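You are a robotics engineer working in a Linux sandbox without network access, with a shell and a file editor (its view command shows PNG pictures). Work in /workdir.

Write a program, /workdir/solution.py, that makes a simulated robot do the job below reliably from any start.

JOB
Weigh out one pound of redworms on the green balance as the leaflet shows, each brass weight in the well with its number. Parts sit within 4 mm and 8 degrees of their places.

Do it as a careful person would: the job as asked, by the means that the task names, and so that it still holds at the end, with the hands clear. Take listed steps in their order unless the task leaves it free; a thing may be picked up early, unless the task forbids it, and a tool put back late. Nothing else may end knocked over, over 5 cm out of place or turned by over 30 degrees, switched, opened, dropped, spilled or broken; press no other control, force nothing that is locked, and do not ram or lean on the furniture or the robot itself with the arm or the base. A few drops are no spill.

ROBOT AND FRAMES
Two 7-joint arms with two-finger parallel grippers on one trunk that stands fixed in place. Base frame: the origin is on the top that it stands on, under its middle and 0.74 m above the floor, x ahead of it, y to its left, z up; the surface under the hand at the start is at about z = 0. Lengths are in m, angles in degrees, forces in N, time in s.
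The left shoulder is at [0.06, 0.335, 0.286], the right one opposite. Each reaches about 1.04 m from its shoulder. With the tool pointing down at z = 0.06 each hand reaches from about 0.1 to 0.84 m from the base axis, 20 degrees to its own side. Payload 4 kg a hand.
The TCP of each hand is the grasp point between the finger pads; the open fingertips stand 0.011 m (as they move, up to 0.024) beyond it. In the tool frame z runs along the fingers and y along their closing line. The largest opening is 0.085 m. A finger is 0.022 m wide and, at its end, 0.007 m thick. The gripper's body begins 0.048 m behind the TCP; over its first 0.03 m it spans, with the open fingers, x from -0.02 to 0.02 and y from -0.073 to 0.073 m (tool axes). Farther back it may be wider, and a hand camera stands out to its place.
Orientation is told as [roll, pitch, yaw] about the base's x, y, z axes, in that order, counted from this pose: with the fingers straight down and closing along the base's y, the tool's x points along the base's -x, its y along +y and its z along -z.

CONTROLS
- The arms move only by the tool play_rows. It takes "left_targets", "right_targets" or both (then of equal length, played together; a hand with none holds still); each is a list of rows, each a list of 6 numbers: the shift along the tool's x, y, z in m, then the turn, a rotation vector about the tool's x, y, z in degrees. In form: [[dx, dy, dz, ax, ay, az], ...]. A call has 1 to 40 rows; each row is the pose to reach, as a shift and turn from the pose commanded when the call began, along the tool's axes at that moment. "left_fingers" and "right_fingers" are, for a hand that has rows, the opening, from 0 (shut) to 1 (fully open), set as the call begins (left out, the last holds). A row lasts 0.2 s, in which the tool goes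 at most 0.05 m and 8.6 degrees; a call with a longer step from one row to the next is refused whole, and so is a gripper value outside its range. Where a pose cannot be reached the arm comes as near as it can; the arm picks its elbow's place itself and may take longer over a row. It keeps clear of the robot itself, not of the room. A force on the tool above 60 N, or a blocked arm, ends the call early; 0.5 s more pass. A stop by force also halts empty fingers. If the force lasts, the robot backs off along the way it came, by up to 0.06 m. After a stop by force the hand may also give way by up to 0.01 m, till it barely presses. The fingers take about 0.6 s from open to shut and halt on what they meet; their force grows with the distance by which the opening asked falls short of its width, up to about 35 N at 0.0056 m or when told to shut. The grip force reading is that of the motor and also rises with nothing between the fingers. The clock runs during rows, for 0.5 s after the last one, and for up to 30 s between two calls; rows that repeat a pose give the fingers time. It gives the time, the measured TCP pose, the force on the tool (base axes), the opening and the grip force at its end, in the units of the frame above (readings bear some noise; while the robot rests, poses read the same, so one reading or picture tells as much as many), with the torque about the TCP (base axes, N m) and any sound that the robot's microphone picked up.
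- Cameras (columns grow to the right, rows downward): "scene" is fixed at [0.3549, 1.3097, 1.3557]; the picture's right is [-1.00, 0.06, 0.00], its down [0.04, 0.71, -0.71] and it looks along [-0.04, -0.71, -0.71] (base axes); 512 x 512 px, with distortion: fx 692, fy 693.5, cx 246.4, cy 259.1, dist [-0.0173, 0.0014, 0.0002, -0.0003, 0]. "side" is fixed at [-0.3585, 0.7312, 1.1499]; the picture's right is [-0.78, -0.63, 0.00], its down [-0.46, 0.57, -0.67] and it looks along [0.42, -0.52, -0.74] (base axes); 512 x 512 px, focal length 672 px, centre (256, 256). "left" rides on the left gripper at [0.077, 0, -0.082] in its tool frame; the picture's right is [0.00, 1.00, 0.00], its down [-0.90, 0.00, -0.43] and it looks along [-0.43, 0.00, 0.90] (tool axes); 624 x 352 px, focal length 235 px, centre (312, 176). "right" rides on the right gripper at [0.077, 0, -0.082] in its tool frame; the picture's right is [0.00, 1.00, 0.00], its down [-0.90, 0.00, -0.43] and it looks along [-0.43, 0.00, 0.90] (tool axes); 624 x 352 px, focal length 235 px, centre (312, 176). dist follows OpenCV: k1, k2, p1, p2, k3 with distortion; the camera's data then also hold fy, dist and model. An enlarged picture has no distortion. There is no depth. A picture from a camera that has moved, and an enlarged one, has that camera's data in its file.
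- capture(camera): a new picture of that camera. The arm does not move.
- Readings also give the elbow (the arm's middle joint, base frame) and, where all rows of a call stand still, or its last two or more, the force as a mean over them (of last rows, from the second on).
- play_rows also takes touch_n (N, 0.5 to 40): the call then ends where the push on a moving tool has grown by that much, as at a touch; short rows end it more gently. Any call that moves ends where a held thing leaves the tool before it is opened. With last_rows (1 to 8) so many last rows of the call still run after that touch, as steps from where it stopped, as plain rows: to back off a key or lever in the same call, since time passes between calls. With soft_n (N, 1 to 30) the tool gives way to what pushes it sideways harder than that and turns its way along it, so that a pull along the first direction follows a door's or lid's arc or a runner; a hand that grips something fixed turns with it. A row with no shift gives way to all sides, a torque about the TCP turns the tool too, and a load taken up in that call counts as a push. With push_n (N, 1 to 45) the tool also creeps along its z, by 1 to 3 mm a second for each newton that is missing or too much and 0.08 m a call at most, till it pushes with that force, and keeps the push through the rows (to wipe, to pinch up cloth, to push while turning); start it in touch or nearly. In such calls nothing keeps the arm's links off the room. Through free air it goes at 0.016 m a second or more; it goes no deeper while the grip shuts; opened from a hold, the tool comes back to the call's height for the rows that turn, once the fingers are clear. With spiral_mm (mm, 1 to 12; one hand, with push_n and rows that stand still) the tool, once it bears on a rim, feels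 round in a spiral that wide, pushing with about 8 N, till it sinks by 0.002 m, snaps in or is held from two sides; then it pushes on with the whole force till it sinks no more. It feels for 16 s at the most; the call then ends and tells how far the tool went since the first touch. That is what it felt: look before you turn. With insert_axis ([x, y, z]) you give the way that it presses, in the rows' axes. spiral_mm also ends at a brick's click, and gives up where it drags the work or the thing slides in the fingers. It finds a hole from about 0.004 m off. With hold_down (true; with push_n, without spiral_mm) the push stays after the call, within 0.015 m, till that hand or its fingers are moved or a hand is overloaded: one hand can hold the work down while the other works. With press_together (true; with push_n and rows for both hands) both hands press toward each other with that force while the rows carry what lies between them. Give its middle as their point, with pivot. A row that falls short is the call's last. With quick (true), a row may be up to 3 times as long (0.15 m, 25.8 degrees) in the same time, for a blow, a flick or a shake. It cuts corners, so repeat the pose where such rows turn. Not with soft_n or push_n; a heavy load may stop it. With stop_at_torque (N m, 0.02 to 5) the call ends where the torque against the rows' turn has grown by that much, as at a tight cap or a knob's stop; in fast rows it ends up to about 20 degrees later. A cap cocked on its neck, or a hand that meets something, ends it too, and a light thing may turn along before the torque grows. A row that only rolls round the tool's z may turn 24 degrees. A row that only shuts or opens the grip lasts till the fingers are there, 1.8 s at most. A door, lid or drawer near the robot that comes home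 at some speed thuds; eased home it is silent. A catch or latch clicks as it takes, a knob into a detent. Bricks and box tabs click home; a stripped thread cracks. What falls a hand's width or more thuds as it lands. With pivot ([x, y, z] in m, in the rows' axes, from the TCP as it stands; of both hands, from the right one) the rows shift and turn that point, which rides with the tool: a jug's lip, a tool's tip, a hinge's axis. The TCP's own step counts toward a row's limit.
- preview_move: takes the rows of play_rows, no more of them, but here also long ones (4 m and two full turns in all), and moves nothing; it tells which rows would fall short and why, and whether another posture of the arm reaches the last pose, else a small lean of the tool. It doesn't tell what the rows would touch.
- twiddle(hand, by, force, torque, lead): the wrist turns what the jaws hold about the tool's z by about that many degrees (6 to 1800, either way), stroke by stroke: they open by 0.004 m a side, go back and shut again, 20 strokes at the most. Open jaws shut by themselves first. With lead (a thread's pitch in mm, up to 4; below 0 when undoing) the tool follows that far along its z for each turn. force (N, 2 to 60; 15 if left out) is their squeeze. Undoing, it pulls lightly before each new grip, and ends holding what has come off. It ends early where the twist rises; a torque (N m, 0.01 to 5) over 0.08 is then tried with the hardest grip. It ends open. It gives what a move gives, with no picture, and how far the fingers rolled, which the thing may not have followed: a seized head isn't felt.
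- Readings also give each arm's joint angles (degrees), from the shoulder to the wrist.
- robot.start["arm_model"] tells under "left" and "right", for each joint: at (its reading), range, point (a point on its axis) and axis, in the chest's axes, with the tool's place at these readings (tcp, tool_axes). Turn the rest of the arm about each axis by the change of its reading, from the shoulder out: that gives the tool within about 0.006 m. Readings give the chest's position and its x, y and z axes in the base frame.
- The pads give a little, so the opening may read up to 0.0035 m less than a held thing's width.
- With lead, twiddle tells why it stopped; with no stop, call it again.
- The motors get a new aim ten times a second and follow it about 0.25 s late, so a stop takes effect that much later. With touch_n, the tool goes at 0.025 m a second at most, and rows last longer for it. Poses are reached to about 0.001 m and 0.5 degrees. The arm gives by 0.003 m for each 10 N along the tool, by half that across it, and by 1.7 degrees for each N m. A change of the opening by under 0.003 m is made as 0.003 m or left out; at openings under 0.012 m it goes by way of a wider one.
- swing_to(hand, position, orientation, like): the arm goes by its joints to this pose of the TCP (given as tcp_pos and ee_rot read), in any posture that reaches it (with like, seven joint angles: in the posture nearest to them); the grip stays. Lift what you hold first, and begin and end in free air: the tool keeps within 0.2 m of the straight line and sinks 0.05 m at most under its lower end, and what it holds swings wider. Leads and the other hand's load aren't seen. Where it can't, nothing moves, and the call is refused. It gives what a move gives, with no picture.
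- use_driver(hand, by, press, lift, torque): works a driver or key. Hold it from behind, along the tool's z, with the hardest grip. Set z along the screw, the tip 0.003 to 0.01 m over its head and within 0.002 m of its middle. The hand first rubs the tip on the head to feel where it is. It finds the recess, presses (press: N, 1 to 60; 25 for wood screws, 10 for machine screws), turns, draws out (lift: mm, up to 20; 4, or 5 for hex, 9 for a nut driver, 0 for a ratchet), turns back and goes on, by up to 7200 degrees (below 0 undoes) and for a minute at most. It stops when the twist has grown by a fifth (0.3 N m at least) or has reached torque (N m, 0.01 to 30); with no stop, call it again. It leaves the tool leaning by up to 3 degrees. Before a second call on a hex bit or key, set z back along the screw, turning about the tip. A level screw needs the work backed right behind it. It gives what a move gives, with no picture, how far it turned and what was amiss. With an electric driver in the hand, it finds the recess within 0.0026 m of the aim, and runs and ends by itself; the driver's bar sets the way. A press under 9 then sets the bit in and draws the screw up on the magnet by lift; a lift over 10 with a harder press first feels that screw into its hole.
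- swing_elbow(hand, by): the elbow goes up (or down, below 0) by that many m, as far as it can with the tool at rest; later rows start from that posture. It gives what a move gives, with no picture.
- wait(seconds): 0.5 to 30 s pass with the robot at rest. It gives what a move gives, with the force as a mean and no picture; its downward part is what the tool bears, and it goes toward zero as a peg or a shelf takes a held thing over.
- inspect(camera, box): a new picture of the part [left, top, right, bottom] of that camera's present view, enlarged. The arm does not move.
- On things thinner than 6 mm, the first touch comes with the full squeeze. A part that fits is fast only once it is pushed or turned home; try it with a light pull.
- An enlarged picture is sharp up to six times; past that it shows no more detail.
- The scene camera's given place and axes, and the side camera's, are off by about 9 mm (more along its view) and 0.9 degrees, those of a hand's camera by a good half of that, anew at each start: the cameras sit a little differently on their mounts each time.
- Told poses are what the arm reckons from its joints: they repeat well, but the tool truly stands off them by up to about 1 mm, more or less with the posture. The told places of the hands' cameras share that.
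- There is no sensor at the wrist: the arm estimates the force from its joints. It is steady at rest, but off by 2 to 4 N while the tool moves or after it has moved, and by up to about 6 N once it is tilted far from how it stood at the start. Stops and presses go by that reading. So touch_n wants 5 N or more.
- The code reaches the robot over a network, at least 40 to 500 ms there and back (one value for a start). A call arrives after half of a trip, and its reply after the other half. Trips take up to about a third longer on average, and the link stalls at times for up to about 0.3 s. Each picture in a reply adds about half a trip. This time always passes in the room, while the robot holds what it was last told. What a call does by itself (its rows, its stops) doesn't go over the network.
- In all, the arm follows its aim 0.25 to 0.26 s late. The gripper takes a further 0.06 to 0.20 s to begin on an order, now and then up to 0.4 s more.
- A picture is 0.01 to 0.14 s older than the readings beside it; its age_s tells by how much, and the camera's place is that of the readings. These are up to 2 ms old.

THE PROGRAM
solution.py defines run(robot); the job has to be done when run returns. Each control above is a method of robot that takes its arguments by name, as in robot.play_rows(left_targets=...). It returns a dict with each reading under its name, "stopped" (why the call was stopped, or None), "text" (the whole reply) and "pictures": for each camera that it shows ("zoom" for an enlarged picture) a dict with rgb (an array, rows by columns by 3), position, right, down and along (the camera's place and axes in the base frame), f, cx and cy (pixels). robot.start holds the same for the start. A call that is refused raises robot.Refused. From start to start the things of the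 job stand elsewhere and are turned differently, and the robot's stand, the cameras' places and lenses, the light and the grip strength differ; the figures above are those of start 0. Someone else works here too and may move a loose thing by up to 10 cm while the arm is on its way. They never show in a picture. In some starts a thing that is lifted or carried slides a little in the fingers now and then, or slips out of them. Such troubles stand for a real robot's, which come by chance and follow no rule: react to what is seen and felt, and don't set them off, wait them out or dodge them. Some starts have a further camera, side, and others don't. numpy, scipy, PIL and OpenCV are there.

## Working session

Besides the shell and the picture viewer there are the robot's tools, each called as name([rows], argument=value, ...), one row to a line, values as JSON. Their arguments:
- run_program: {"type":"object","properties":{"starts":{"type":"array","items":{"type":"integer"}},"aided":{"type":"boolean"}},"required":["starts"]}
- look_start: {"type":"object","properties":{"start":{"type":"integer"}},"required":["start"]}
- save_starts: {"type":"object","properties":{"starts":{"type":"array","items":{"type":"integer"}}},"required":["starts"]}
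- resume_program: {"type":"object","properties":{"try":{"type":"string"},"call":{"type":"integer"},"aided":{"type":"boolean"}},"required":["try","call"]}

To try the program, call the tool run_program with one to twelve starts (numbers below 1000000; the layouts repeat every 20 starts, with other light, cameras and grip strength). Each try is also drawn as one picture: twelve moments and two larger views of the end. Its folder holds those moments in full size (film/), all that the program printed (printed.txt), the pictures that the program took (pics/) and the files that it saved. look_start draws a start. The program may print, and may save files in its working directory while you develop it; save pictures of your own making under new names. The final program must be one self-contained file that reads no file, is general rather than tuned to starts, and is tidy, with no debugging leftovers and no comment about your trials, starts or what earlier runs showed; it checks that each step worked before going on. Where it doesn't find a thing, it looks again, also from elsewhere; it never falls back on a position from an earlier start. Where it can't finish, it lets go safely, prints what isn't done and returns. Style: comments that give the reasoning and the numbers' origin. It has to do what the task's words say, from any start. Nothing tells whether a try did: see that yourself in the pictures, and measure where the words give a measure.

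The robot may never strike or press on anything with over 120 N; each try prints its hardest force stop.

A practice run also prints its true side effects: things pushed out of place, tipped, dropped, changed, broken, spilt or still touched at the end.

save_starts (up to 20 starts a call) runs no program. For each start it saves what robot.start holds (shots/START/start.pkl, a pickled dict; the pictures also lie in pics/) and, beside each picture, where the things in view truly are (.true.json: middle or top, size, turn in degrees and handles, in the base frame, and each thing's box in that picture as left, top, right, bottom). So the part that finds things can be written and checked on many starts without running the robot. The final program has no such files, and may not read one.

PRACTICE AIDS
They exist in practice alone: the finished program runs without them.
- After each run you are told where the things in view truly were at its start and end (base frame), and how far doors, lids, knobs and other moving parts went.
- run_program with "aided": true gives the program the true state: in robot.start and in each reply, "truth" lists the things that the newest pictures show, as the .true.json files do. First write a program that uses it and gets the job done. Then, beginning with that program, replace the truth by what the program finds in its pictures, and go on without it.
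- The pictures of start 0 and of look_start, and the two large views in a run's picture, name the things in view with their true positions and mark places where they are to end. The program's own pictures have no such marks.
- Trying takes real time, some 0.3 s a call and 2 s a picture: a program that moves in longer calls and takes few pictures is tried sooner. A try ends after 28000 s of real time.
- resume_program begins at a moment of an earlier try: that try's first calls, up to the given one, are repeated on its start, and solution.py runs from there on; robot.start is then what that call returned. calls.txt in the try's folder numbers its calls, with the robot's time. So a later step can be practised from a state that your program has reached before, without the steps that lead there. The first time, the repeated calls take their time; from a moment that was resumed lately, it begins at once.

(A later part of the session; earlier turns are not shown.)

```bash
cd /workdir; ls; wc -l src/*.py; cat build.sh; cat src/00_head.py src/10_geometry.py src/20_shapes.py
```

```text
build.sh
dev
pics
runs
shots
solution.py
src
start0
v
    10 src/00_head.py
   118 src/10_geometry.py
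   239 src/20_shapes.py
   132 src/30_camera.py
   112 src/40_kinematics.py
   126 src/45_room.py
   229 src/50_arm.py
    48 src/55_look.py
   153 src/60_fit.py
   162 src/65_search.py
   222 src/70_scene.py
   226 src/75_plan.py
   140 src/80_handle.py
    66 src/90_job.py
  1983 total
#!/bin/bash
# build.sh [extra dev files]: concatenates src into solution.py
cd /workdir; cat src/[0-9]*.py "$@" > solution.py
from collections import namedtuple
from functools import lru_cache
from itertools import product
from operator import itemgetter

import cv2
import numpy as np
from scipy.linalg import block_diag
from scipy.spatial.transform import Rotation

# ----------------------------------------------------------------------------
# Rigid motions and convex solids
# ----------------------------------------------------------------------------
X, Y, Z = np.eye(3)


def rigid(shift=(0, 0, 0), turn=(0, 0, 0)):
    """Pose from a shift and a rotation vector in radians."""
    pose = np.eye(4)
    pose[:3, :3] = cv2.Rodrigues(np.asarray(turn, float))[0]
    pose[:3, 3] = shift
    return pose


def spin(axis, degrees):
    return rigid(turn=np.asarray(axis) * np.radians(degrees))


def inv(pose):
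    back = np.eye(4)
    back[:3, :3] = pose[:3, :3].T
    back[:3, 3] = -pose[:3, :3].T @ pose[:3, 3]
    return back


def carry(pose, points):
    """Points given in a pose's frame, told in the frame that holds the pose."""
    return np.asarray(points) @ pose[:3, :3].T + pose[:3, 3]


def twist(pose):
    """The reverse of rigid(), as one vector of six."""
    return np.r_[pose[:3, 3], Rotation.from_matrix(pose[:3, :3]).as_rotvec()]


def unit(v):
    return v / np.maximum(np.linalg.norm(v, axis=-1, keepdims=True), 1e-12)


def angle(a, b):
    return np.degrees(np.arccos(np.clip(unit(a) @ unit(b), -1, 1)))


def tilt(pose):
    return angle(pose[:3, 2], Z)


def heading(pose):
    return np.degrees(np.arctan2(pose[1, 0], pose[0, 0]))


def aligned(a, b):
    """The least turn that takes direction a to direction b."""
    axis = np.cross(a, b)
    if np.linalg.norm(axis) < 1e-9:
        axis = np.cross(a, X if abs(a[0]) < 0.9 else Y)
    return spin(unit(axis), angle(a, b))


def turned_about(pose, point, turn):
    return rigid(point) @ turn @ rigid(-np.asarray(point)) @ pose


def shifted(poses, back=0.0, up=0.0):
    """Tool poses drawn back along their own z and raised."""
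    out = np.array(poses)
    out[..., :3, 3] += up * Z - back * out[..., :3, 2]
    return out


def blend(a, b, share):
    step = twist(inv(a) @ b) * share
    return a @ rigid(step[:3], step[3:])


# A convex solid is an array of planes (nx, ny, nz, d), inside where all n.p < d.
def box(x, y, z):
    return np.array([[-1, 0, 0, -x[0]], [1, 0, 0, x[1]], [0, -1, 0, -y[0]],
                     [0, 1, 0, y[1]], [0, 0, -1, -z[0]], [0, 0, 1, z[1]]], float)


def cone(z0, r0, z1, r1, x=0.0, y=0.0, sides=20):
    a = np.arange(sides) * 2 * np.pi / sides
    n = unit(np.c_[np.cos(a), np.sin(a), np.full(sides, (r0 - r1) / (z1 - z0))])
    on = np.c_[x + r0 * np.cos(a), y + r0 * np.sin(a), np.full(sides, z0)]
    planes = np.r_[np.c_[n, (n * on).sum(1)], [[0, 0, -1, -z0], [0, 0, 1, z1]]]
    # A flat cone has a sharp rim, beside which distance() would err far low; an upright wall blunts it.
    wide = max(r0, r1)
    return np.r_[planes, cone(z0, wide, z1, wide, x, y, sides)] if 2 * abs(r0 - r1) > z1 - z0 else planes


def placed(solid, pose):
    n = solid[:, :3] @ pose[:3, :3].T
    return np.c_[n, solid[:, 3] + n @ pose[:3, 3]]


def distance(solid, points):
    """How far points lie outside a solid. It errs low at corners, the safe side."""
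    return (points @ solid[:, :3].T - solid[:, 3]).max(-1)


def hidden(solids, eye, points, slack=0.0005):
    """Which points the solids, shrunk by slack, hide from the eye."""
    out = np.zeros(len(points), bool)
    if len(points) == 0:
        return out
    middle = points.mean(0)
    rays, radius = (points - eye).T, np.linalg.norm(points - middle, axis=1).max()
    for solid in solids:
        room = solid[:, 3] - slack - solid[:, :3] @ eye
        if np.maximum(room, room - solid[:, :3] @ (middle - eye) + radius).min() < 0:
            continue  # the eye and all the points lie outside one and the same face
        rate = solid[:, :3] @ rays + 1e-15
        t = room[:, None] / rate
        out |= np.where(rate < 0, t, 0).max(0, initial=0) < np.where(rate < 0, 1, t).min(0, initial=1)
    return out


# ----------------------------------------------------------------------------
# The things of the job. Each frame has its origin in the middle of the foot,
# z up. Sizes are the parts' own, measured in enlarged pictures.
# ----------------------------------------------------------------------------
def line(a, b, step):
    """Points along an edge, each with its direction: rows of six."""
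    a, b = np.array(a, float), np.array(b, float)
    n = max(1, round(np.linalg.norm(b - a) / step))
    return np.c_[a + (np.arange(n)[:, None] + 0.5) / n * (b - a), np.tile(unit(b - a), (n, 1))]


def loop(corners, step):
    return np.concatenate([line(a, b, step) for a, b in zip(corners, np.roll(corners, 1, 0))])


def oblong(hx, hy, z, step, x=0.0):
    return loop([(x - hx, -hy, z), (x + hx, -hy, z), (x + hx, hy, z), (x - hx, hy, z)], step)


def ring(r, z, step, x=0.0, y=0.0):
    a = np.linspace(0, 2 * np.pi, max(8, round(2 * np.pi * r / step)), endpoint=False)
    return np.c_[x + r * np.cos(a), y + r * np.sin(a), z + 0 * a, -np.sin(a), np.cos(a), 0 * a]


def flanks(eye, z0, r0, z1, r1, step):
    """The two lines along which the eye grazes a cone."""
    r = r0 + (r1 - r0) * (eye[2] - z0) / (z1 - z0)
    half = np.arccos(np.clip(r / max(np.hypot(*eye[:2]), 1e-9), -1, 1))
    return np.concatenate([
        line((r0 * np.cos(a), r0 * np.sin(a), z0), (r1 * np.cos(a), r1 * np.sin(a), z1), step)
        for a in np.arctan2(eye[1], eye[0]) + np.array([-half, half])])


class Shape:
    """solids: what it fills. shell: points on its outside. edges(eye): what a picture shows.

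    grips: the round stretches that fingers can take, as (z from, z to, diameter).
    face: the plane, as a pose, whose edges are searched for in the first pictures.
    gaudy: those of its solids that could be taken for brass or worms.
    turns: the turns about z, in degrees, after which it is the same thing in the same place.
    """
    round = clear = False
    grips = gaudy = ()
    turns = (0,)

    def finish(self, shell):
        self.shell = np.concatenate(shell)[:, :3]
        self.middle = (self.shell.min(0) + self.shell.max(0)) / 2
        self.radius = np.linalg.norm(self.shell - self.middle, axis=1).max()

    def edges(self, eye):
        return self.creases


class Round(Shape):
    """A solid of revolution: a stack of cones (z0, r0, z1, r1)."""
    round, turns = True, range(0, 360, 15)

    def __init__(self, name, colour, stack, rings, grips, step, coloured=None):
        self.name, self.colour, self.stack, self.grips, self.step = name, colour, stack, grips, step
        self.solids = self.gaudy = [cone(*part, sides=24) for part in stack]
        self.creases = np.concatenate([ring(r, z, step) for z, r in rings])
        self.coloured = [np.array([ring(r0, z0, r0 / 3), ring(r1, z1, r1 / 3)])[..., :3]
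                         for z0, r0, z1, r1 in coloured or stack]
        self.finish([ring(r0 + (r1 - r0) * t, z0 + (z1 - z0) * t, r0 / 2)
                     for z0, r0, z1, r1 in stack for t in np.linspace(0, 1, 2 + int((z1 - z0) / 0.012))])

    def edges(self, eye):
        return np.concatenate([self.creases] + [flanks(eye, *part, self.step) for part in self.stack])


def weight(ounces, r, h):
    """A body of radius r and height h under the neck and knob that all weights share."""
    neck, knob, bevel, top = 0.0047, 0.00793, 0.001, h + 0.018
    stack = [(0, r - bevel, bevel, r), (bevel, r, h, r), (h, r, h + 0.003, neck), (h + 0.003, neck, h + 0.009, neck),
             (h + 0.009, knob, top - bevel, knob), (top - bevel, knob, top, knob - bevel)]
    rings = [(0, r - bevel), (bevel, r), (h, r), (h + 0.009, knob), (top - bevel, knob), (top, knob - bevel)]
    return Round(f"{ounces} oz weight", "brass", stack, rings,
                 [(bevel, h, 2 * r), (h + 0.009, top - bevel, 2 * knob)], 0.001)


EIGHT, FOUR, TWO = weight(8, 0.01746, 0.0248), weight(4, 0.01389, 0.0177), weight(2, 0.01087, 0.0114)
WEIGHTS = (EIGHT, FOUR, TWO)


class Cup(Round):
    """An open cup with a clear wall, full of worms."""
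    clear = True
    FOOT, RIM, HEIGHT = 0.0236, 0.0278, 0.0672

    def __init__(self):
        super().__init__("cup of redworms", "red", [(0, self.FOOT, self.HEIGHT, self.RIM)],
                         [(0, self.FOOT), (self.HEIGHT, self.RIM)], [(0.015, 0.064, 0.055)], 0.002,
                         coloured=[(0.002, 0.022, 0.061, 0.025)])

    def facing(self, eye, points):
        """How squarely the eye sees the wall's outside at these points; below 0 it is turned away."""
        outward = np.c_[unit(points[:, :2]), np.full(len(points), (self.FOOT - self.RIM) / self.HEIGHT)]
        return (unit(eye - points) * outward).sum(1)

    def edges(self, eye):
        """Within the outline only the near rim shows, and only where the wall is seen aslant and looks milky."""
        z, facing = self.creases[:, 2], self.facing(eye, self.creases[:, :3])
        unseen = np.where(z > 0, (eye[2] > z) & (facing > P['sq']), (eye[2] < z) & (facing > 0))
        return np.r_[self.creases[~unseen], flanks(eye, *self.stack[0], self.step)]

    def near_rim(self, eye, points):
        return (points[:, 2] == self.HEIGHT) & (eye[2] > self.HEIGHT) & (self.facing(eye, points) > 0.1)


CUP = Cup()
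P = dict(sq=.75, o0=.35, o1=.55, i0=.55, i1=.8, faint=2)


class Tray(Shape):
    """A square slab with four wells, a post to lift it by and a foot that fits its pan."""
    HALF, UNDER, FLOOR, TOP, PITCH = 0.064, 0.012, 0.016, 0.024, 0.032
    POST = (TOP, 0.007, 0.062, 0.007)
    grips = [(TOP, 0.062, 0.014)]

    def __init__(self, name, colour, foot, wells, turns):
        self.name, self.colour, self.tint, self.turns = name, colour, colour, turns
        self.face = rigid(self.TOP * Z)
        self.wells = [(i * self.PITCH, j * self.PITCH, r) for i, j, r in wells]
        side = (-self.HALF, self.HALF)
        self.solids = [box(side, side, (self.UNDER, self.TOP)), cone(*self.POST),
                       box((-foot[0], foot[0]), (-foot[1], foot[1]), (0, self.UNDER))]
        self.creases = np.concatenate(
            [oblong(self.HALF, self.HALF, self.TOP, 0.003), oblong(self.HALF, self.HALF, self.UNDER, 0.006),
             ring(0.0065, 0.0617, 0.003)] + [ring(r, self.TOP, 0.003, x, y) for x, y, r in self.wells])
        self.finish([oblong(self.HALF, self.HALF, z, 0.012) for z in (self.UNDER, self.TOP)]
                    + [oblong(*foot, 0, 0.015), ring(0.007, 0.062, 0.01)])

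    def edges(self, eye):
        return np.concatenate([self.creases, flanks(eye, *self.POST, 0.004)])

    def seat(self, x, y):
        return rigid((x, y, self.FLOOR))


# Seen from the dial's face, as in the leaflet: 8 oz back left, 4 oz back right, 2 oz in front.
PLATE = Tray("black weight plate", "black", (0.0517, 0.0397),
             [(-1, 1, 0.01875), (1, 1, 0.01525), (-1, -1, 0.0123), (1, -1, 0.0123)], (0,))
HOLDER = Tray("white cup holder", "white", (0.0457, 0.0457),
              [(-1, 1, 0.0257), (1, 1, 0.0257), (-1, -1, 0.0257), (1, -1, 0.0257)], (0, 90, 180, 270))


class Balance(Shape):
    """x runs from the left pan to the right one; the dial faces -y. lean is the right pan's rise."""
    name, colour, tint = "green balance", "green", "white"
    ARM, FLOOR, RIM, UNDER, WALL = 0.085, 0.077, 0.0853, 0.073, 0.0031
    TRAVEL = 0.003  # the beam stops at 2 degrees
    PANS = {-1: (0.0532, 0.0412), 1: (0.0472, 0.0472)}  # inner half sizes

    def __init__(self, lean=0.0):
        self.lean, self.face = lean, rigid(self.RIM * Z)
        self.solids = [box((-0.135, 0.135), (-0.052, 0.052), (0, 0.013)),
                       box((-0.11, 0.11), (-0.028, 0.028), (0.013, 0.035)),
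                       box((-0.02, 0.02), (-0.028, 0.028), (0.035, 0.058)),
                       box((-0.005, 0.005), (0.005, 0.015), (0.058, 0.107)),
                       box((-0.017, 0.017), (0.0098, 0.0142), (0.107, 0.138))]
        self.gaudy = [box((-0.05, 0.05), (-0.034, 0.034), (0.013, 0.056)), self.solids[-1]]  # pins, nameplate, dial
        creases = [oblong(0.1348, 0.0518, 0.0125, 0.008), oblong(0.1342, 0.0512, 0, 0.012),
                   oblong(0.017, 0.0022, 0.138, 0.004) + [0, 0.012, 0, 0, 0, 0]]
        for side, (ix, iy) in self.PANS.items():
            x, up, ox, oy = side * self.ARM, side * lean, ix + self.WALL, iy + self.WALL
            tall = (self.UNDER + up, self.RIM + up)
            self.solids += [box((x - ox, x + ox), (-oy, oy), (tall[0], self.FLOOR + up))]
            self.solids += [box((x - ox, x + ox), y, tall) for y in ((-oy, -iy), (iy, oy))]
            self.solids += [box(s, (-oy, oy), tall) for s in ((x - ox, x - ix), (x + ix, x + ox))]
            creases += [oblong(ix, iy, self.RIM + up, 0.005, x), oblong(ix, iy, self.FLOOR + up, 0.005, x),
                        oblong(ox, oy, self.RIM + up, 0.005, x), oblong(ox, oy, self.UNDER + up, 0.005, x)]
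        self.creases = np.concatenate(creases)
        self.finish([self.creases[::5]])

    def seat(self, x, y):
        return rigid((x, y, self.FLOOR + np.sign(x) * self.lean))


class Board(Shape):
    name, colour, tint = "board", "wood", "wood"
    HALF, THICK = (0.17, 0.1425), 0.009

    def __init__(self):
        hx, hy = self.HALF
        self.face = rigid(self.THICK * Z)
        self.solids = [box((-hx, hx), (-hy, hy), (0, self.THICK))]
        self.creases = oblong(hx, hy, self.THICK, 0.008)
        self.finish([self.creases[::4]])


class Leaflet(Shape):
    """A card that leans back on its stand. Its frame lies as the base's; it faces -x."""
    name, colour, tint = "leaflet", "white", "white"
    FOOT, HEAD, HALF = np.array([-0.0965, 0, 0]), np.array([0.055, 0, 0.265]), 0.21

    def __init__(self):
        front = unit(np.cross(self.HEAD - self.FOOT, Y))
        self.face = rigid((self.FOOT + self.HEAD) / 2) @ aligned(Z, front)
        self.solids = [np.r_[box((-0.0965, 0.0965), (-self.HALF, self.HALF), (0, 0.265)),
                             [np.r_[front, front @ self.FOOT]]]]
        self.gaudy, wide = self.solids, self.HALF * Y
        self.creases = loop([self.FOOT - wide, self.FOOT + wide, self.HEAD + wide, self.HEAD - wide], 0.008)
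        self.finish([self.creases[::4], oblong(0.0965, self.HALF, 0, 0.05)])


class Floor(Shape):
    """What shows past the bench's left end and near edge, in the leaflet's frame. Parts of it are yellowish."""
    name = "floor"

    def __init__(self):
        far, below = (-3, 3), (-0.1, -0.04)
        self.solids = self.gaudy = [box(far, (0.7, 3), below), box((-3, -0.7), far, below)]
        self.finish([oblong(3, 3, -0.1, 1)])


BOARD, LEAFLET, FLOOR = Board(), Leaflet(), Floor()
BALANCE, *TIPPED = [Balance(lean * Balance.TRAVEL) for lean in (0, -1, 1)]


class Thing:
    """A shape at a pose in the base frame."""

    def __init__(self, shape, pose):
        self.shape, self.pose = shape, pose

    @property
    def middle(self):
        return carry(self.pose, self.shape.middle)

    @property
    def shell(self):
        return carry(self.pose, self.shape.shell)

    @property
    def solids(self):
        return [placed(solid, self.pose) for solid in self.shape.solids]
```

```bash
cd /workdir; cat src/30_camera.py src/40_kinematics.py src/45_room.py
```

```text
# ----------------------------------------------------------------------------
# Pictures
# ----------------------------------------------------------------------------
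def camera_pose(picture):
    pose = rigid(picture["position"])
    pose[:3, :3] = Rotation.from_matrix(np.c_[picture["right"], picture["down"], picture["along"]]).as_matrix()
    return pose


def ramp(value, low, high):
    return np.clip((value - low) / (high - low), 0, 1)


def sample(image, uv):
    """The image's values at pixel places; zero outside it."""
    flat = np.asarray(uv, np.float32).reshape(-1, 2)
    padded = np.resize(flat, (len(flat) // 1000 + 1, 1000, 2))  # remap wants a map of modest sides
    values = cv2.remap(image, padded, None, cv2.INTER_LINEAR).reshape(-1, *image.shape[2:])
    return values[:len(flat)].reshape(*np.shape(uv)[:-1], *image.shape[2:])


def chroma(rgb):
    """log(red / green), log(green / blue) and the green level. The 4 keeps grain in the dark down."""
    r, g, b = cv2.split(cv2.GaussianBlur(rgb, (0, 0), 0.7) + 4)
    return np.log(r / g), np.log(g / b), g


class Camera:
    """A hand's camera: where it is said to sit on the tool, how far that is off, and its colour cast."""
    # The mounts are off by "a good half" of 9 mm and 0.9 degrees, more along the view.
    DOUBT = np.r_[0.004, 0.004, 0.009, np.radians([0.4, 0.4, 0.4])]

    def __init__(self, start, hand):
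        picture = start["pictures"][hand]
        self.told = inv(tool_pose(start, hand)) @ camera_pose(picture)
        self.f, self.centre = picture["f"], np.array([picture["cx"], picture["cy"]])
        self.size = np.array(picture["rgb"].shape[1::-1])
        self.error = np.eye(4)
        self.cast = (0.0, 0.0)

    @property
    def mount(self):
        return self.told @ self.error

    def balance_white(self, views):
        """The bench is grey and fills more of the pictures than anything else does."""
        u, v, g = (np.concatenate([c[::3, ::3].ravel() for c in channel])
                   for channel in zip(*(chroma(view.rgb) for view in views)))
        pale = (g > 70) & (g < 215) & (u + v < 0.45)
        count, us, vs = np.histogram2d(u[pale], v[pale], 70, [[-0.3, 0.4], [-0.3, 0.4]])
        i, j = np.unravel_index(cv2.GaussianBlur(count, (0, 0), 1.5).argmax(), count.shape)
        self.cast = (float(us[i]) + 0.005, float(vs[j]) + 0.005)


class View:
    """A picture with the pose from which it was taken."""
    # The tool stands off its told pose by up to 1 mm, differently in each posture.
    DOUBT = np.r_[0.0004, 0.0004, 0.0004, np.radians([0.07, 0.07, 0.07])]

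    def __init__(self, camera, picture, width):
        self.camera, self.rgb = camera, picture["rgb"].astype(np.float32)
        self.f, self.centre = picture["f"], np.array([picture["cx"], picture["cy"]]) - 0.5
        self.size = np.array(self.rgb.shape[1::-1])
        self.told, self.error = camera_pose(picture), np.eye(4)
        self.tool = self.told @ inv(camera.told)
        self.fingers = [placed(solid, self.tool) for solid in finger_solids(width)]
        self.colour, self.outline = lru_cache(self.colour), lru_cache(self.outline)

    @property
    def pose(self):
        return self.told @ self.camera.error @ self.error

    @property
    def eye(self):
        return self.pose[:3, 3]

    def project(self, points):
        """Pixel places. What lies behind the camera lands far outside the picture."""
        seen = carry(inv(self.pose), points)
        return np.clip(seen[..., :2] / np.maximum(seen[..., 2:], 1e-4) * self.f + self.centre, -2e4, 2e4)

    def inside(self, uv, margin=0):
        return ((uv >= margin) & (uv <= self.size - 1 - margin)).all(-1)

    def scale(self, point):
        """Pixels to the metre at that point."""
        return self.f / max(carry(inv(self.pose), point)[2], 0.02)

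    def colour(self, name):
        """How much each pixel looks like that stuff, from 0 to 1.

        Against the grey bench, in (u, v) of chroma(): the boards lie at (0.14, 0.23), brass
        from (0, 0.4) to (0.5, 2), worms from (0.4, 0) to (1.2, 0.5), the balance at (-0.4, 0.25).
        """
        u, v, g = chroma(self.rgb)
        u, v = u - self.camera.cast[0], v - self.camera.cast[1]
        if name == "brass":
            return ramp(v - u, 0.25, 0.45) * ramp(u + (g / 400) ** 2, 0.04, 0.12)
        if name == "red":
            return ramp(u - v, 0.12, 0.3) * ramp(u, 0.15, 0.3) * ramp(g * np.exp(u), 20, 35)
        if name == "green":
            return ramp(-u, 0.15, 0.3) * ramp(-u - v, -0.2, -0.05)
        wood = ramp(u + v, 0.15, 0.25) * ramp(-np.abs(v - u - 0.12), -0.3, -0.2) * ramp(g, 40, 70)
        if name == "wood":
            return wood
        # Black and white are told by their level against the pale surfaces round about.
        pale = ramp(g, 50, 80) * ramp(-np.abs(v - u), -0.3, -0.2)
        small = cv2.resize(np.dstack([g * pale, pale]), None, fx=0.125, fy=0.125, interpolation=cv2.INTER_AREA)
        small = cv2.GaussianBlur(small, (0, 0), 8)
        level = g / cv2.resize(small[..., 0] / (small[..., 1] + 1e-6) + 1, tuple(self.size))
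        grey = ramp(-np.hypot(u, v), -0.3, -0.18)
        return grey * ramp(-level, -0.7, -0.5) if name == "black" else grey * (1 - wood) * ramp(level, 0.95, 1.15)

    def outline(self, shape, pose, gaudy):
        """The pixels that a shape covers (None: the fingers), with 2 mm to spare. pose comes as bytes, to be cached."""
        step = 4
        j, i = np.meshgrid(*(np.arange(step / 2 - 0.5, n, step) for n in self.size))
        rays = unit(np.dstack([(np.dstack([j, i]) - self.centre) / self.f, np.ones(i.shape)])) @ self.pose[:3, :3].T
        mask, solids = np.ones(i.shape, bool), self.fingers
        if shape:
            pose = np.frombuffer(pose).reshape(4, 4)
            mask = np.linalg.norm(np.cross(rays, carry(pose, shape.middle) - self.eye), axis=2) < shape.radius + 0.01
            solids = [placed(solid, pose) for solid in (shape.gaudy if gaudy else shape.solids)]
        mask[mask] = hidden(solids, self.eye, self.eye + 2 * rays[mask], -0.002)
        return mask

    def free(self, known, gaudy=True):
        """1 where the picture shows neither the fingers nor a known thing (or its gaudy parts), else 0."""
        masks = [self.outline(None, None, False)] + [self.outline(t.shape, t.pose.tobytes(), gaudy) for t in known]
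        return cv2.resize(1 - np.any(masks, 0).astype(np.float32), tuple(self.size))


# ----------------------------------------------------------------------------
# Kinematics, from robot.start["arm_model"]
# ----------------------------------------------------------------------------
HANDS = ("left", "right")
# The tool's axes at orientation [0, 0, 0]: fingers down, closing along y.
FINGERS_DOWN = np.diag([-1.0, 1.0, -1.0, 1.0])


def tool_pose(reply, hand):
    pose = np.eye(4)
    pose[:3, :3] = Rotation.from_euler("xyz", reply[hand + "_ee_rot"], degrees=True).as_matrix()
    pose[:3, 3] = reply[hand + "_tcp_pos"]
    return pose @ FINGERS_DOWN


def turns(axis, radians):
    """Rotation matrices about one axis for an array of angles."""
    k = np.cross(np.eye(3), axis)
    radians = radians[:, None, None]
    return np.eye(3) + np.sin(radians) * k + (1 - np.cos(radians)) * (k @ k)


class Chain:
    """One arm. Postures are rows of seven angles in degrees."""

    def __init__(self, start, hand):
        model = start["arm_model"][hand]
        chest = rigid(start["chest position"])
        chest[:3, :3] = np.array(start["chest axes"]).T
        self.at = np.array(model["at"])
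        self.range = np.array(model["range"])
        self.points = carry(chest, model["point"])
        self.axes = unit(np.array(model["axis"]) @ chest[:3, :3].T)
        self.tool = rigid(carry(chest, model["tcp"]))
        self.tool[:3, :3] = Rotation.from_matrix(
            chest[:3, :3] @ np.array(model["tool_axes"]).T).as_matrix()
        # With all joints at zero the arm stands straight up, its axes along
        # z, y, z, y, z, y, z: that gives the lengths and signs for solve().
        tool, points, axes = (a[0] for a in self.forward(np.zeros((1, 7))))
        self.signs = np.sign(axes.sum(1))
        self.straight = tool[:3, :3]
        self.shoulder = np.r_[points[0, :2], points[1, 2]]
        self.upper, self.fore = points[3, 2] - points[1, 2], points[5, 2] - points[3, 2]
        self.hand = tool[2, 3] - points[5, 2]

    def forward(self, q):
        """For each posture: the tool's pose, and each joint's point and axis."""
        n = len(q)
        r, p = np.tile(np.eye(3), (n, 1, 1)), np.zeros((n, 3))
        points, axes = np.empty((n, 7, 3)), np.empty((n, 7, 3))
        for j in range(7):
            points[:, j], axes[:, j] = r @ self.points[j] + p, r @ self.axes[j]
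            r = r @ turns(self.axes[j], np.radians(q[:, j] - self.at[j]))
            p = points[:, j] - r @ self.points[j]
        tool = np.tile(np.eye(4), (n, 1, 1))
        tool[:, :3, :3], tool[:, :3, 3] = r @ self.tool[:3, :3], r @ self.tool[:3, 3] + p
        return tool, points, axes

    def pose(self, q):
        return self.forward(np.array([q], float))[0][0]

    def follow(self, q, poses, steps=4):
        """The postures nearest to q that reach the poses, and which of them do."""
        q = np.array(q, float)
        for step in range(steps + 1):
            tool, points, axes = self.forward(q)
            off = poses[:, :3, :3] @ tool[:, :3, :3].transpose(0, 2, 1)
            miss = np.c_[poses[:, :3, 3] - tool[:, :3, 3],
                         0.3 * Rotation.from_matrix(off).as_rotvec()]
            if step == steps:
                return q, np.linalg.norm(miss, axis=1) < 0.001
            jac = np.concatenate([np.cross(axes, tool[:, None, :3, 3] - points), 0.3 * axes], 2)
            gram = jac.transpose(0, 2, 1) @ jac + 1e-5 * np.eye(6)
            q += np.degrees(np.clip(jac @ np.linalg.solve(gram, miss[..., None]), -0.3, 0.3)[..., 0])

    def slack(self, q):
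        """Degrees left to the nearest joint limit."""
        return np.minimum(q - self.range[:, 0], self.range[:, 1] - q).min(-1)

    def solve(self, poses, swivels=(0, -25, 25, -50, 50)):
        """Postures for the poses, and the index of the pose that each one reaches.

        The third joint is set to each swivel (0 keeps the elbow up); shoulder,
        elbow and wrist then follow as for ball joints, and follow() takes up
        the centimetre by which the real links are set off sideways.
        """
        index = np.repeat(np.arange(len(poses)), len(swivels))
        poses = poses[index]
        t3 = np.radians(np.tile(swivels, len(poses) // len(swivels)))
        w = poses[:, :3, 3] - self.hand * poses[:, :3, 2] - self.shoulder
        cos4 = ((w ** 2).sum(1) - self.upper ** 2 - self.fore ** 2) / (2 * self.upper * self.fore)
        t4 = np.arccos(np.clip(cos4, -1, 1))
        bent = self.fore * np.sin(t4)
        out = np.sqrt(np.maximum((w[:, :2] ** 2).sum(1) - (bent * np.sin(t3)) ** 2, 0))
        t1 = np.arctan2(w[:, 1], w[:, 0]) - np.arctan2(bent * np.sin(t3), out)
        t2 = np.arctan2(out, w[:, 2]) - np.arctan2(bent * np.cos(t3), self.upper + self.fore * np.cos(t4))
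        arm = turns(Z, t1) @ turns(Y, t2) @ turns(Z, t3) @ turns(Y, t4)
        m = arm.transpose(0, 2, 1) @ poses[:, :3, :3] @ self.straight.T
        # Of the wrist's two solutions, the one that stays clear of the fifth joint's limits.
        side = np.where(m[:, 0, 2] > -0.7 * np.hypot(m[:, 0, 2], m[:, 1, 2]), 1, -1)
        t5 = np.arctan2(side * m[:, 1, 2], side * m[:, 0, 2])
        t6 = side * np.arccos(np.clip(m[:, 2, 2], -1, 1))
        t7 = np.arctan2(side * m[:, 2, 1], -side * m[:, 2, 0])
        q = (np.degrees(np.c_[t1, t2, t3, t4, t5, t6, t7]) * self.signs + 180) % 360 - 180
        near = (np.abs(cos4) < 1) & (self.slack(q) > -5)
        if not near.any():
            return np.zeros((0, 7)), np.zeros(0, int)
        q, reached = self.follow(q[near], poses[near], 3)
        good = reached & (self.slack(q) > 0)
        return q[good], index[near][good]


# ----------------------------------------------------------------------------
# Clearance: the arm and hand as balls, everything else as convex solids
# ----------------------------------------------------------------------------
FULL_OPENING = 0.085
PAD_HALF, PAD_LENGTH, PAD_THICK = 0.011, 0.0375, 0.0075
AMPLE = 0.03  # more clearance than this counts for no more


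def fingertip(width):
    """How far the tips stand beyond the TCP: they ride on links 57.5 mm long."""
    return np.sqrt(0.0575 ** 2 - (width / 2 - 0.0057) ** 2) - 0.033


def knuckles(width):
    """(y, z) of a finger's inner and outer pin, and of the pins that their links hang from."""
    a, tip = width / 2, fingertip(width)
    return np.array([[a + 0.008, tip - 0.0445], [a + 0.026, tip - 0.051],
                     [0.013, -0.0775], [0.062, -0.062 - 0.3 * width]])


@lru_cache(maxsize=None)
def hand_balls(width):
    """Rows of (x, y, z, radius) in the tool frame that cover the hand at this opening."""
    a, tip = width / 2, fingertip(width)
    inner, outer, inner_top, outer_top = knuckles(width)
    r = PAD_THICK / 2
    finger = [(x, a + 0.0105, tip - 0.011 - 0.006 * k, 0.0035) for x in (-0.004, 0.004) for k in range(6)]
    finger += [(x, a + r, tip - r - 0.005 * k, r)
               for x in np.linspace(r - PAD_HALF, PAD_HALF - r, 4) for k in range(7)]
    finger += [(x, y, tip, 0) for x in (-PAD_HALF, 0, PAD_HALF) for y in (a, a + PAD_THICK)]
    finger += [(x, *p, 0.007) for x in (-0.008, 0.008) for p in np.linspace(inner, outer, 3)]
    finger += [(x, *p, 0.007) for x in (-0.013, 0.013) for p in np.linspace(inner, inner_top, 6)[1:]]
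    finger += [(x, *p, 0.009) for x in (-0.011, 0.011) for p in np.linspace(outer, outer_top, 4)[1:]]
    finger += [(0, 0.01, -0.063, 0.016), (0, 0.028, -0.085, 0.018), (0.052, 0.03, -0.15, 0.028)]
    # The body, the camera with its bracket, and the small box opposite.
    body = [(0, 0, z, 0.048) for z in (-0.138, -0.175, -0.215, -0.255)]
    body += [(0.082, 0, -0.099, 0.026), (0.05, 0, -0.115, 0.018), (0.052, 0, -0.15, 0.028),
             (-0.04, 0, -0.094, 0.023)]
    finger = np.array(finger)
    return np.r_[finger, finger * [1, -1, 1, 1], body]


def finger_solids(width):
    """What of the fingers stands in their own camera's view, in the tool frame."""
    a, tip = width / 2, fingertip(width)
    spans = [(PAD_HALF, a, a + PAD_THICK, tip - PAD_LENGTH, tip),
             (0.008, a + PAD_THICK, a + 0.014, tip - 0.04, tip - 0.006),
             (0.016, a + 0.001, a + 0.034, -0.06, tip - 0.037), (0.02, 0, 0.073, -0.09, -0.046)]
    return [box((-hx, hx), sorted((s * y0, s * y1)), (z0, z1))
            for hx, y0, y1, z0, z1 in spans for s in (-1, 1)]


def link_balls(points):
    """Balls along the upper arm and forearm, for each posture's joint points."""
    shoulder, elbow, wrist = points[:, 1, None], points[:, 3, None], points[:, 5, None]
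    t = np.linspace(0.2, 1, 5)[None, :, None]
    centres = np.concatenate([shoulder + t * (elbow - shoulder), elbow + t * (wrist - elbow)], 1)
    return centres, np.array([0.06, 0.055, 0.055, 0.06, 0.075, 0.06, 0.05, 0.05, 0.055, 0.065])


def spread(poses, balls):
    """The balls' centres at each of the poses."""
    return balls[:, :3] @ poses[:, :3, :3].transpose(0, 2, 1) + poses[:, None, :3, 3]


class Room:
    """All that the arms must not run into."""
    # The bench is 1.4 m wide and stands in a corner, under a shelf, with the leaflet at its
    # back, in the middle. These bounds are counted from the leaflet, with 2 cm to spare.
    RIGHT_WALL, LEFT_END, BACK_WALL, SHELF_FRONT, SHELF_UNDER = -0.68, 0.68, 0.09, -0.16, 0.68
    COLUMN, SELF_MARGIN = 0.046, 0.010  # an arm's foot, and how far the robot keeps off itself

    def __init__(self, shoulders):
        self.things = []
        # Hands travel above this height, so that a thing that is not where it is believed to be
        # comes to no harm: first above the balance's dial, once that is found above the cups.
        self.travel = 0.14
        self.columns = [cone(0, self.COLUMN, s[2], self.COLUMN, s[0], s[1]) for s in shoulders]
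        self.shoulders = np.array(shoulders)
        # The camera mast between the arms: foot, clamp, and a pole that leans back.
        pole = placed(cone(0, 0.025, 0.9, 0.025, sides=8), rigid(0.1 * Z) @ spin(Y, -14))
        self.mast = [cone(0, 0.048, 0.08, 0.048), box((-0.12, 0.078), (-0.032, 0.032), (0.06, 0.115)), pole]
        self.set_bounds(None)

    def set_bounds(self, leaflet):
        """Until the leaflet is seen, only the space close in front of the arms counts as free."""
        if leaflet is None:
            self.x_max, self.y_min, self.y_max, shelf = 0.7, -0.46, 0.75, 0.46
            self.span = (-0.5, 0.6)
            unseen = [placed(LEAFLET.solids[0], rigid((0.61, y, 0))) for y in (-0.2, 0.1, 0.4)]
        else:
            x, y = leaflet.pose[:2, 3]
            self.x_max, shelf = x + self.BACK_WALL, x + self.SHELF_FRONT
            self.y_min, self.y_max, unseen = y + self.RIGHT_WALL, y + self.LEFT_END, []
            self.span = (self.y_min, self.y_max)
        far = (-2, 2)
        self.walls = unseen + [box((self.x_max, 2), far, far), box(far, (-2, self.y_min), far),
                               box(far, (self.y_max, 2), (-2, 0.3)), box((shelf, 2), far, (self.SHELF_UNDER, 2))]

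    def gap(self, centres, radii, skip=(), columns=True, floor=0.0):
        """The least clearance of each row of balls."""
        gaps = np.minimum(centres[..., 2] - radii - floor, AMPLE)
        # Each row's bounding ball spares the test against what is far off.
        middles = centres.mean(1)
        reach = (np.linalg.norm(centres - middles[:, None], axis=2) + radii).max(1) + AMPLE
        solids = [(solid, 0) for solid in self.walls + self.mast]
        solids += [(solid, self.SELF_MARGIN) for solid in self.columns if columns]
        for solid, margin in solids:
            rows = np.flatnonzero(distance(solid, middles) < reach + margin)
            gaps[rows] = np.minimum(gaps[rows], distance(solid, centres[rows]) - radii - margin)
        for thing in self.things:
            if thing in skip:
                continue
            rows = np.flatnonzero(np.linalg.norm(middles - thing.middle, axis=1) < reach + thing.shape.radius)
            i, j = np.nonzero(np.linalg.norm(centres[rows] - thing.middle, axis=2)
                              < thing.shape.radius + radii + AMPLE)
            i = rows[i]
            for solid in thing.solids if len(i) else ():
                gaps[i, j] = np.minimum(gaps[i, j], distance(solid, centres[i, j]) - radii[j])
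        return gaps.min(1)

    def blockers(self, skip=()):
        """The solids that can hide a thing from a camera."""
        return self.columns + self.mast + [s for t in self.things if t not in skip for s in t.solids]
```

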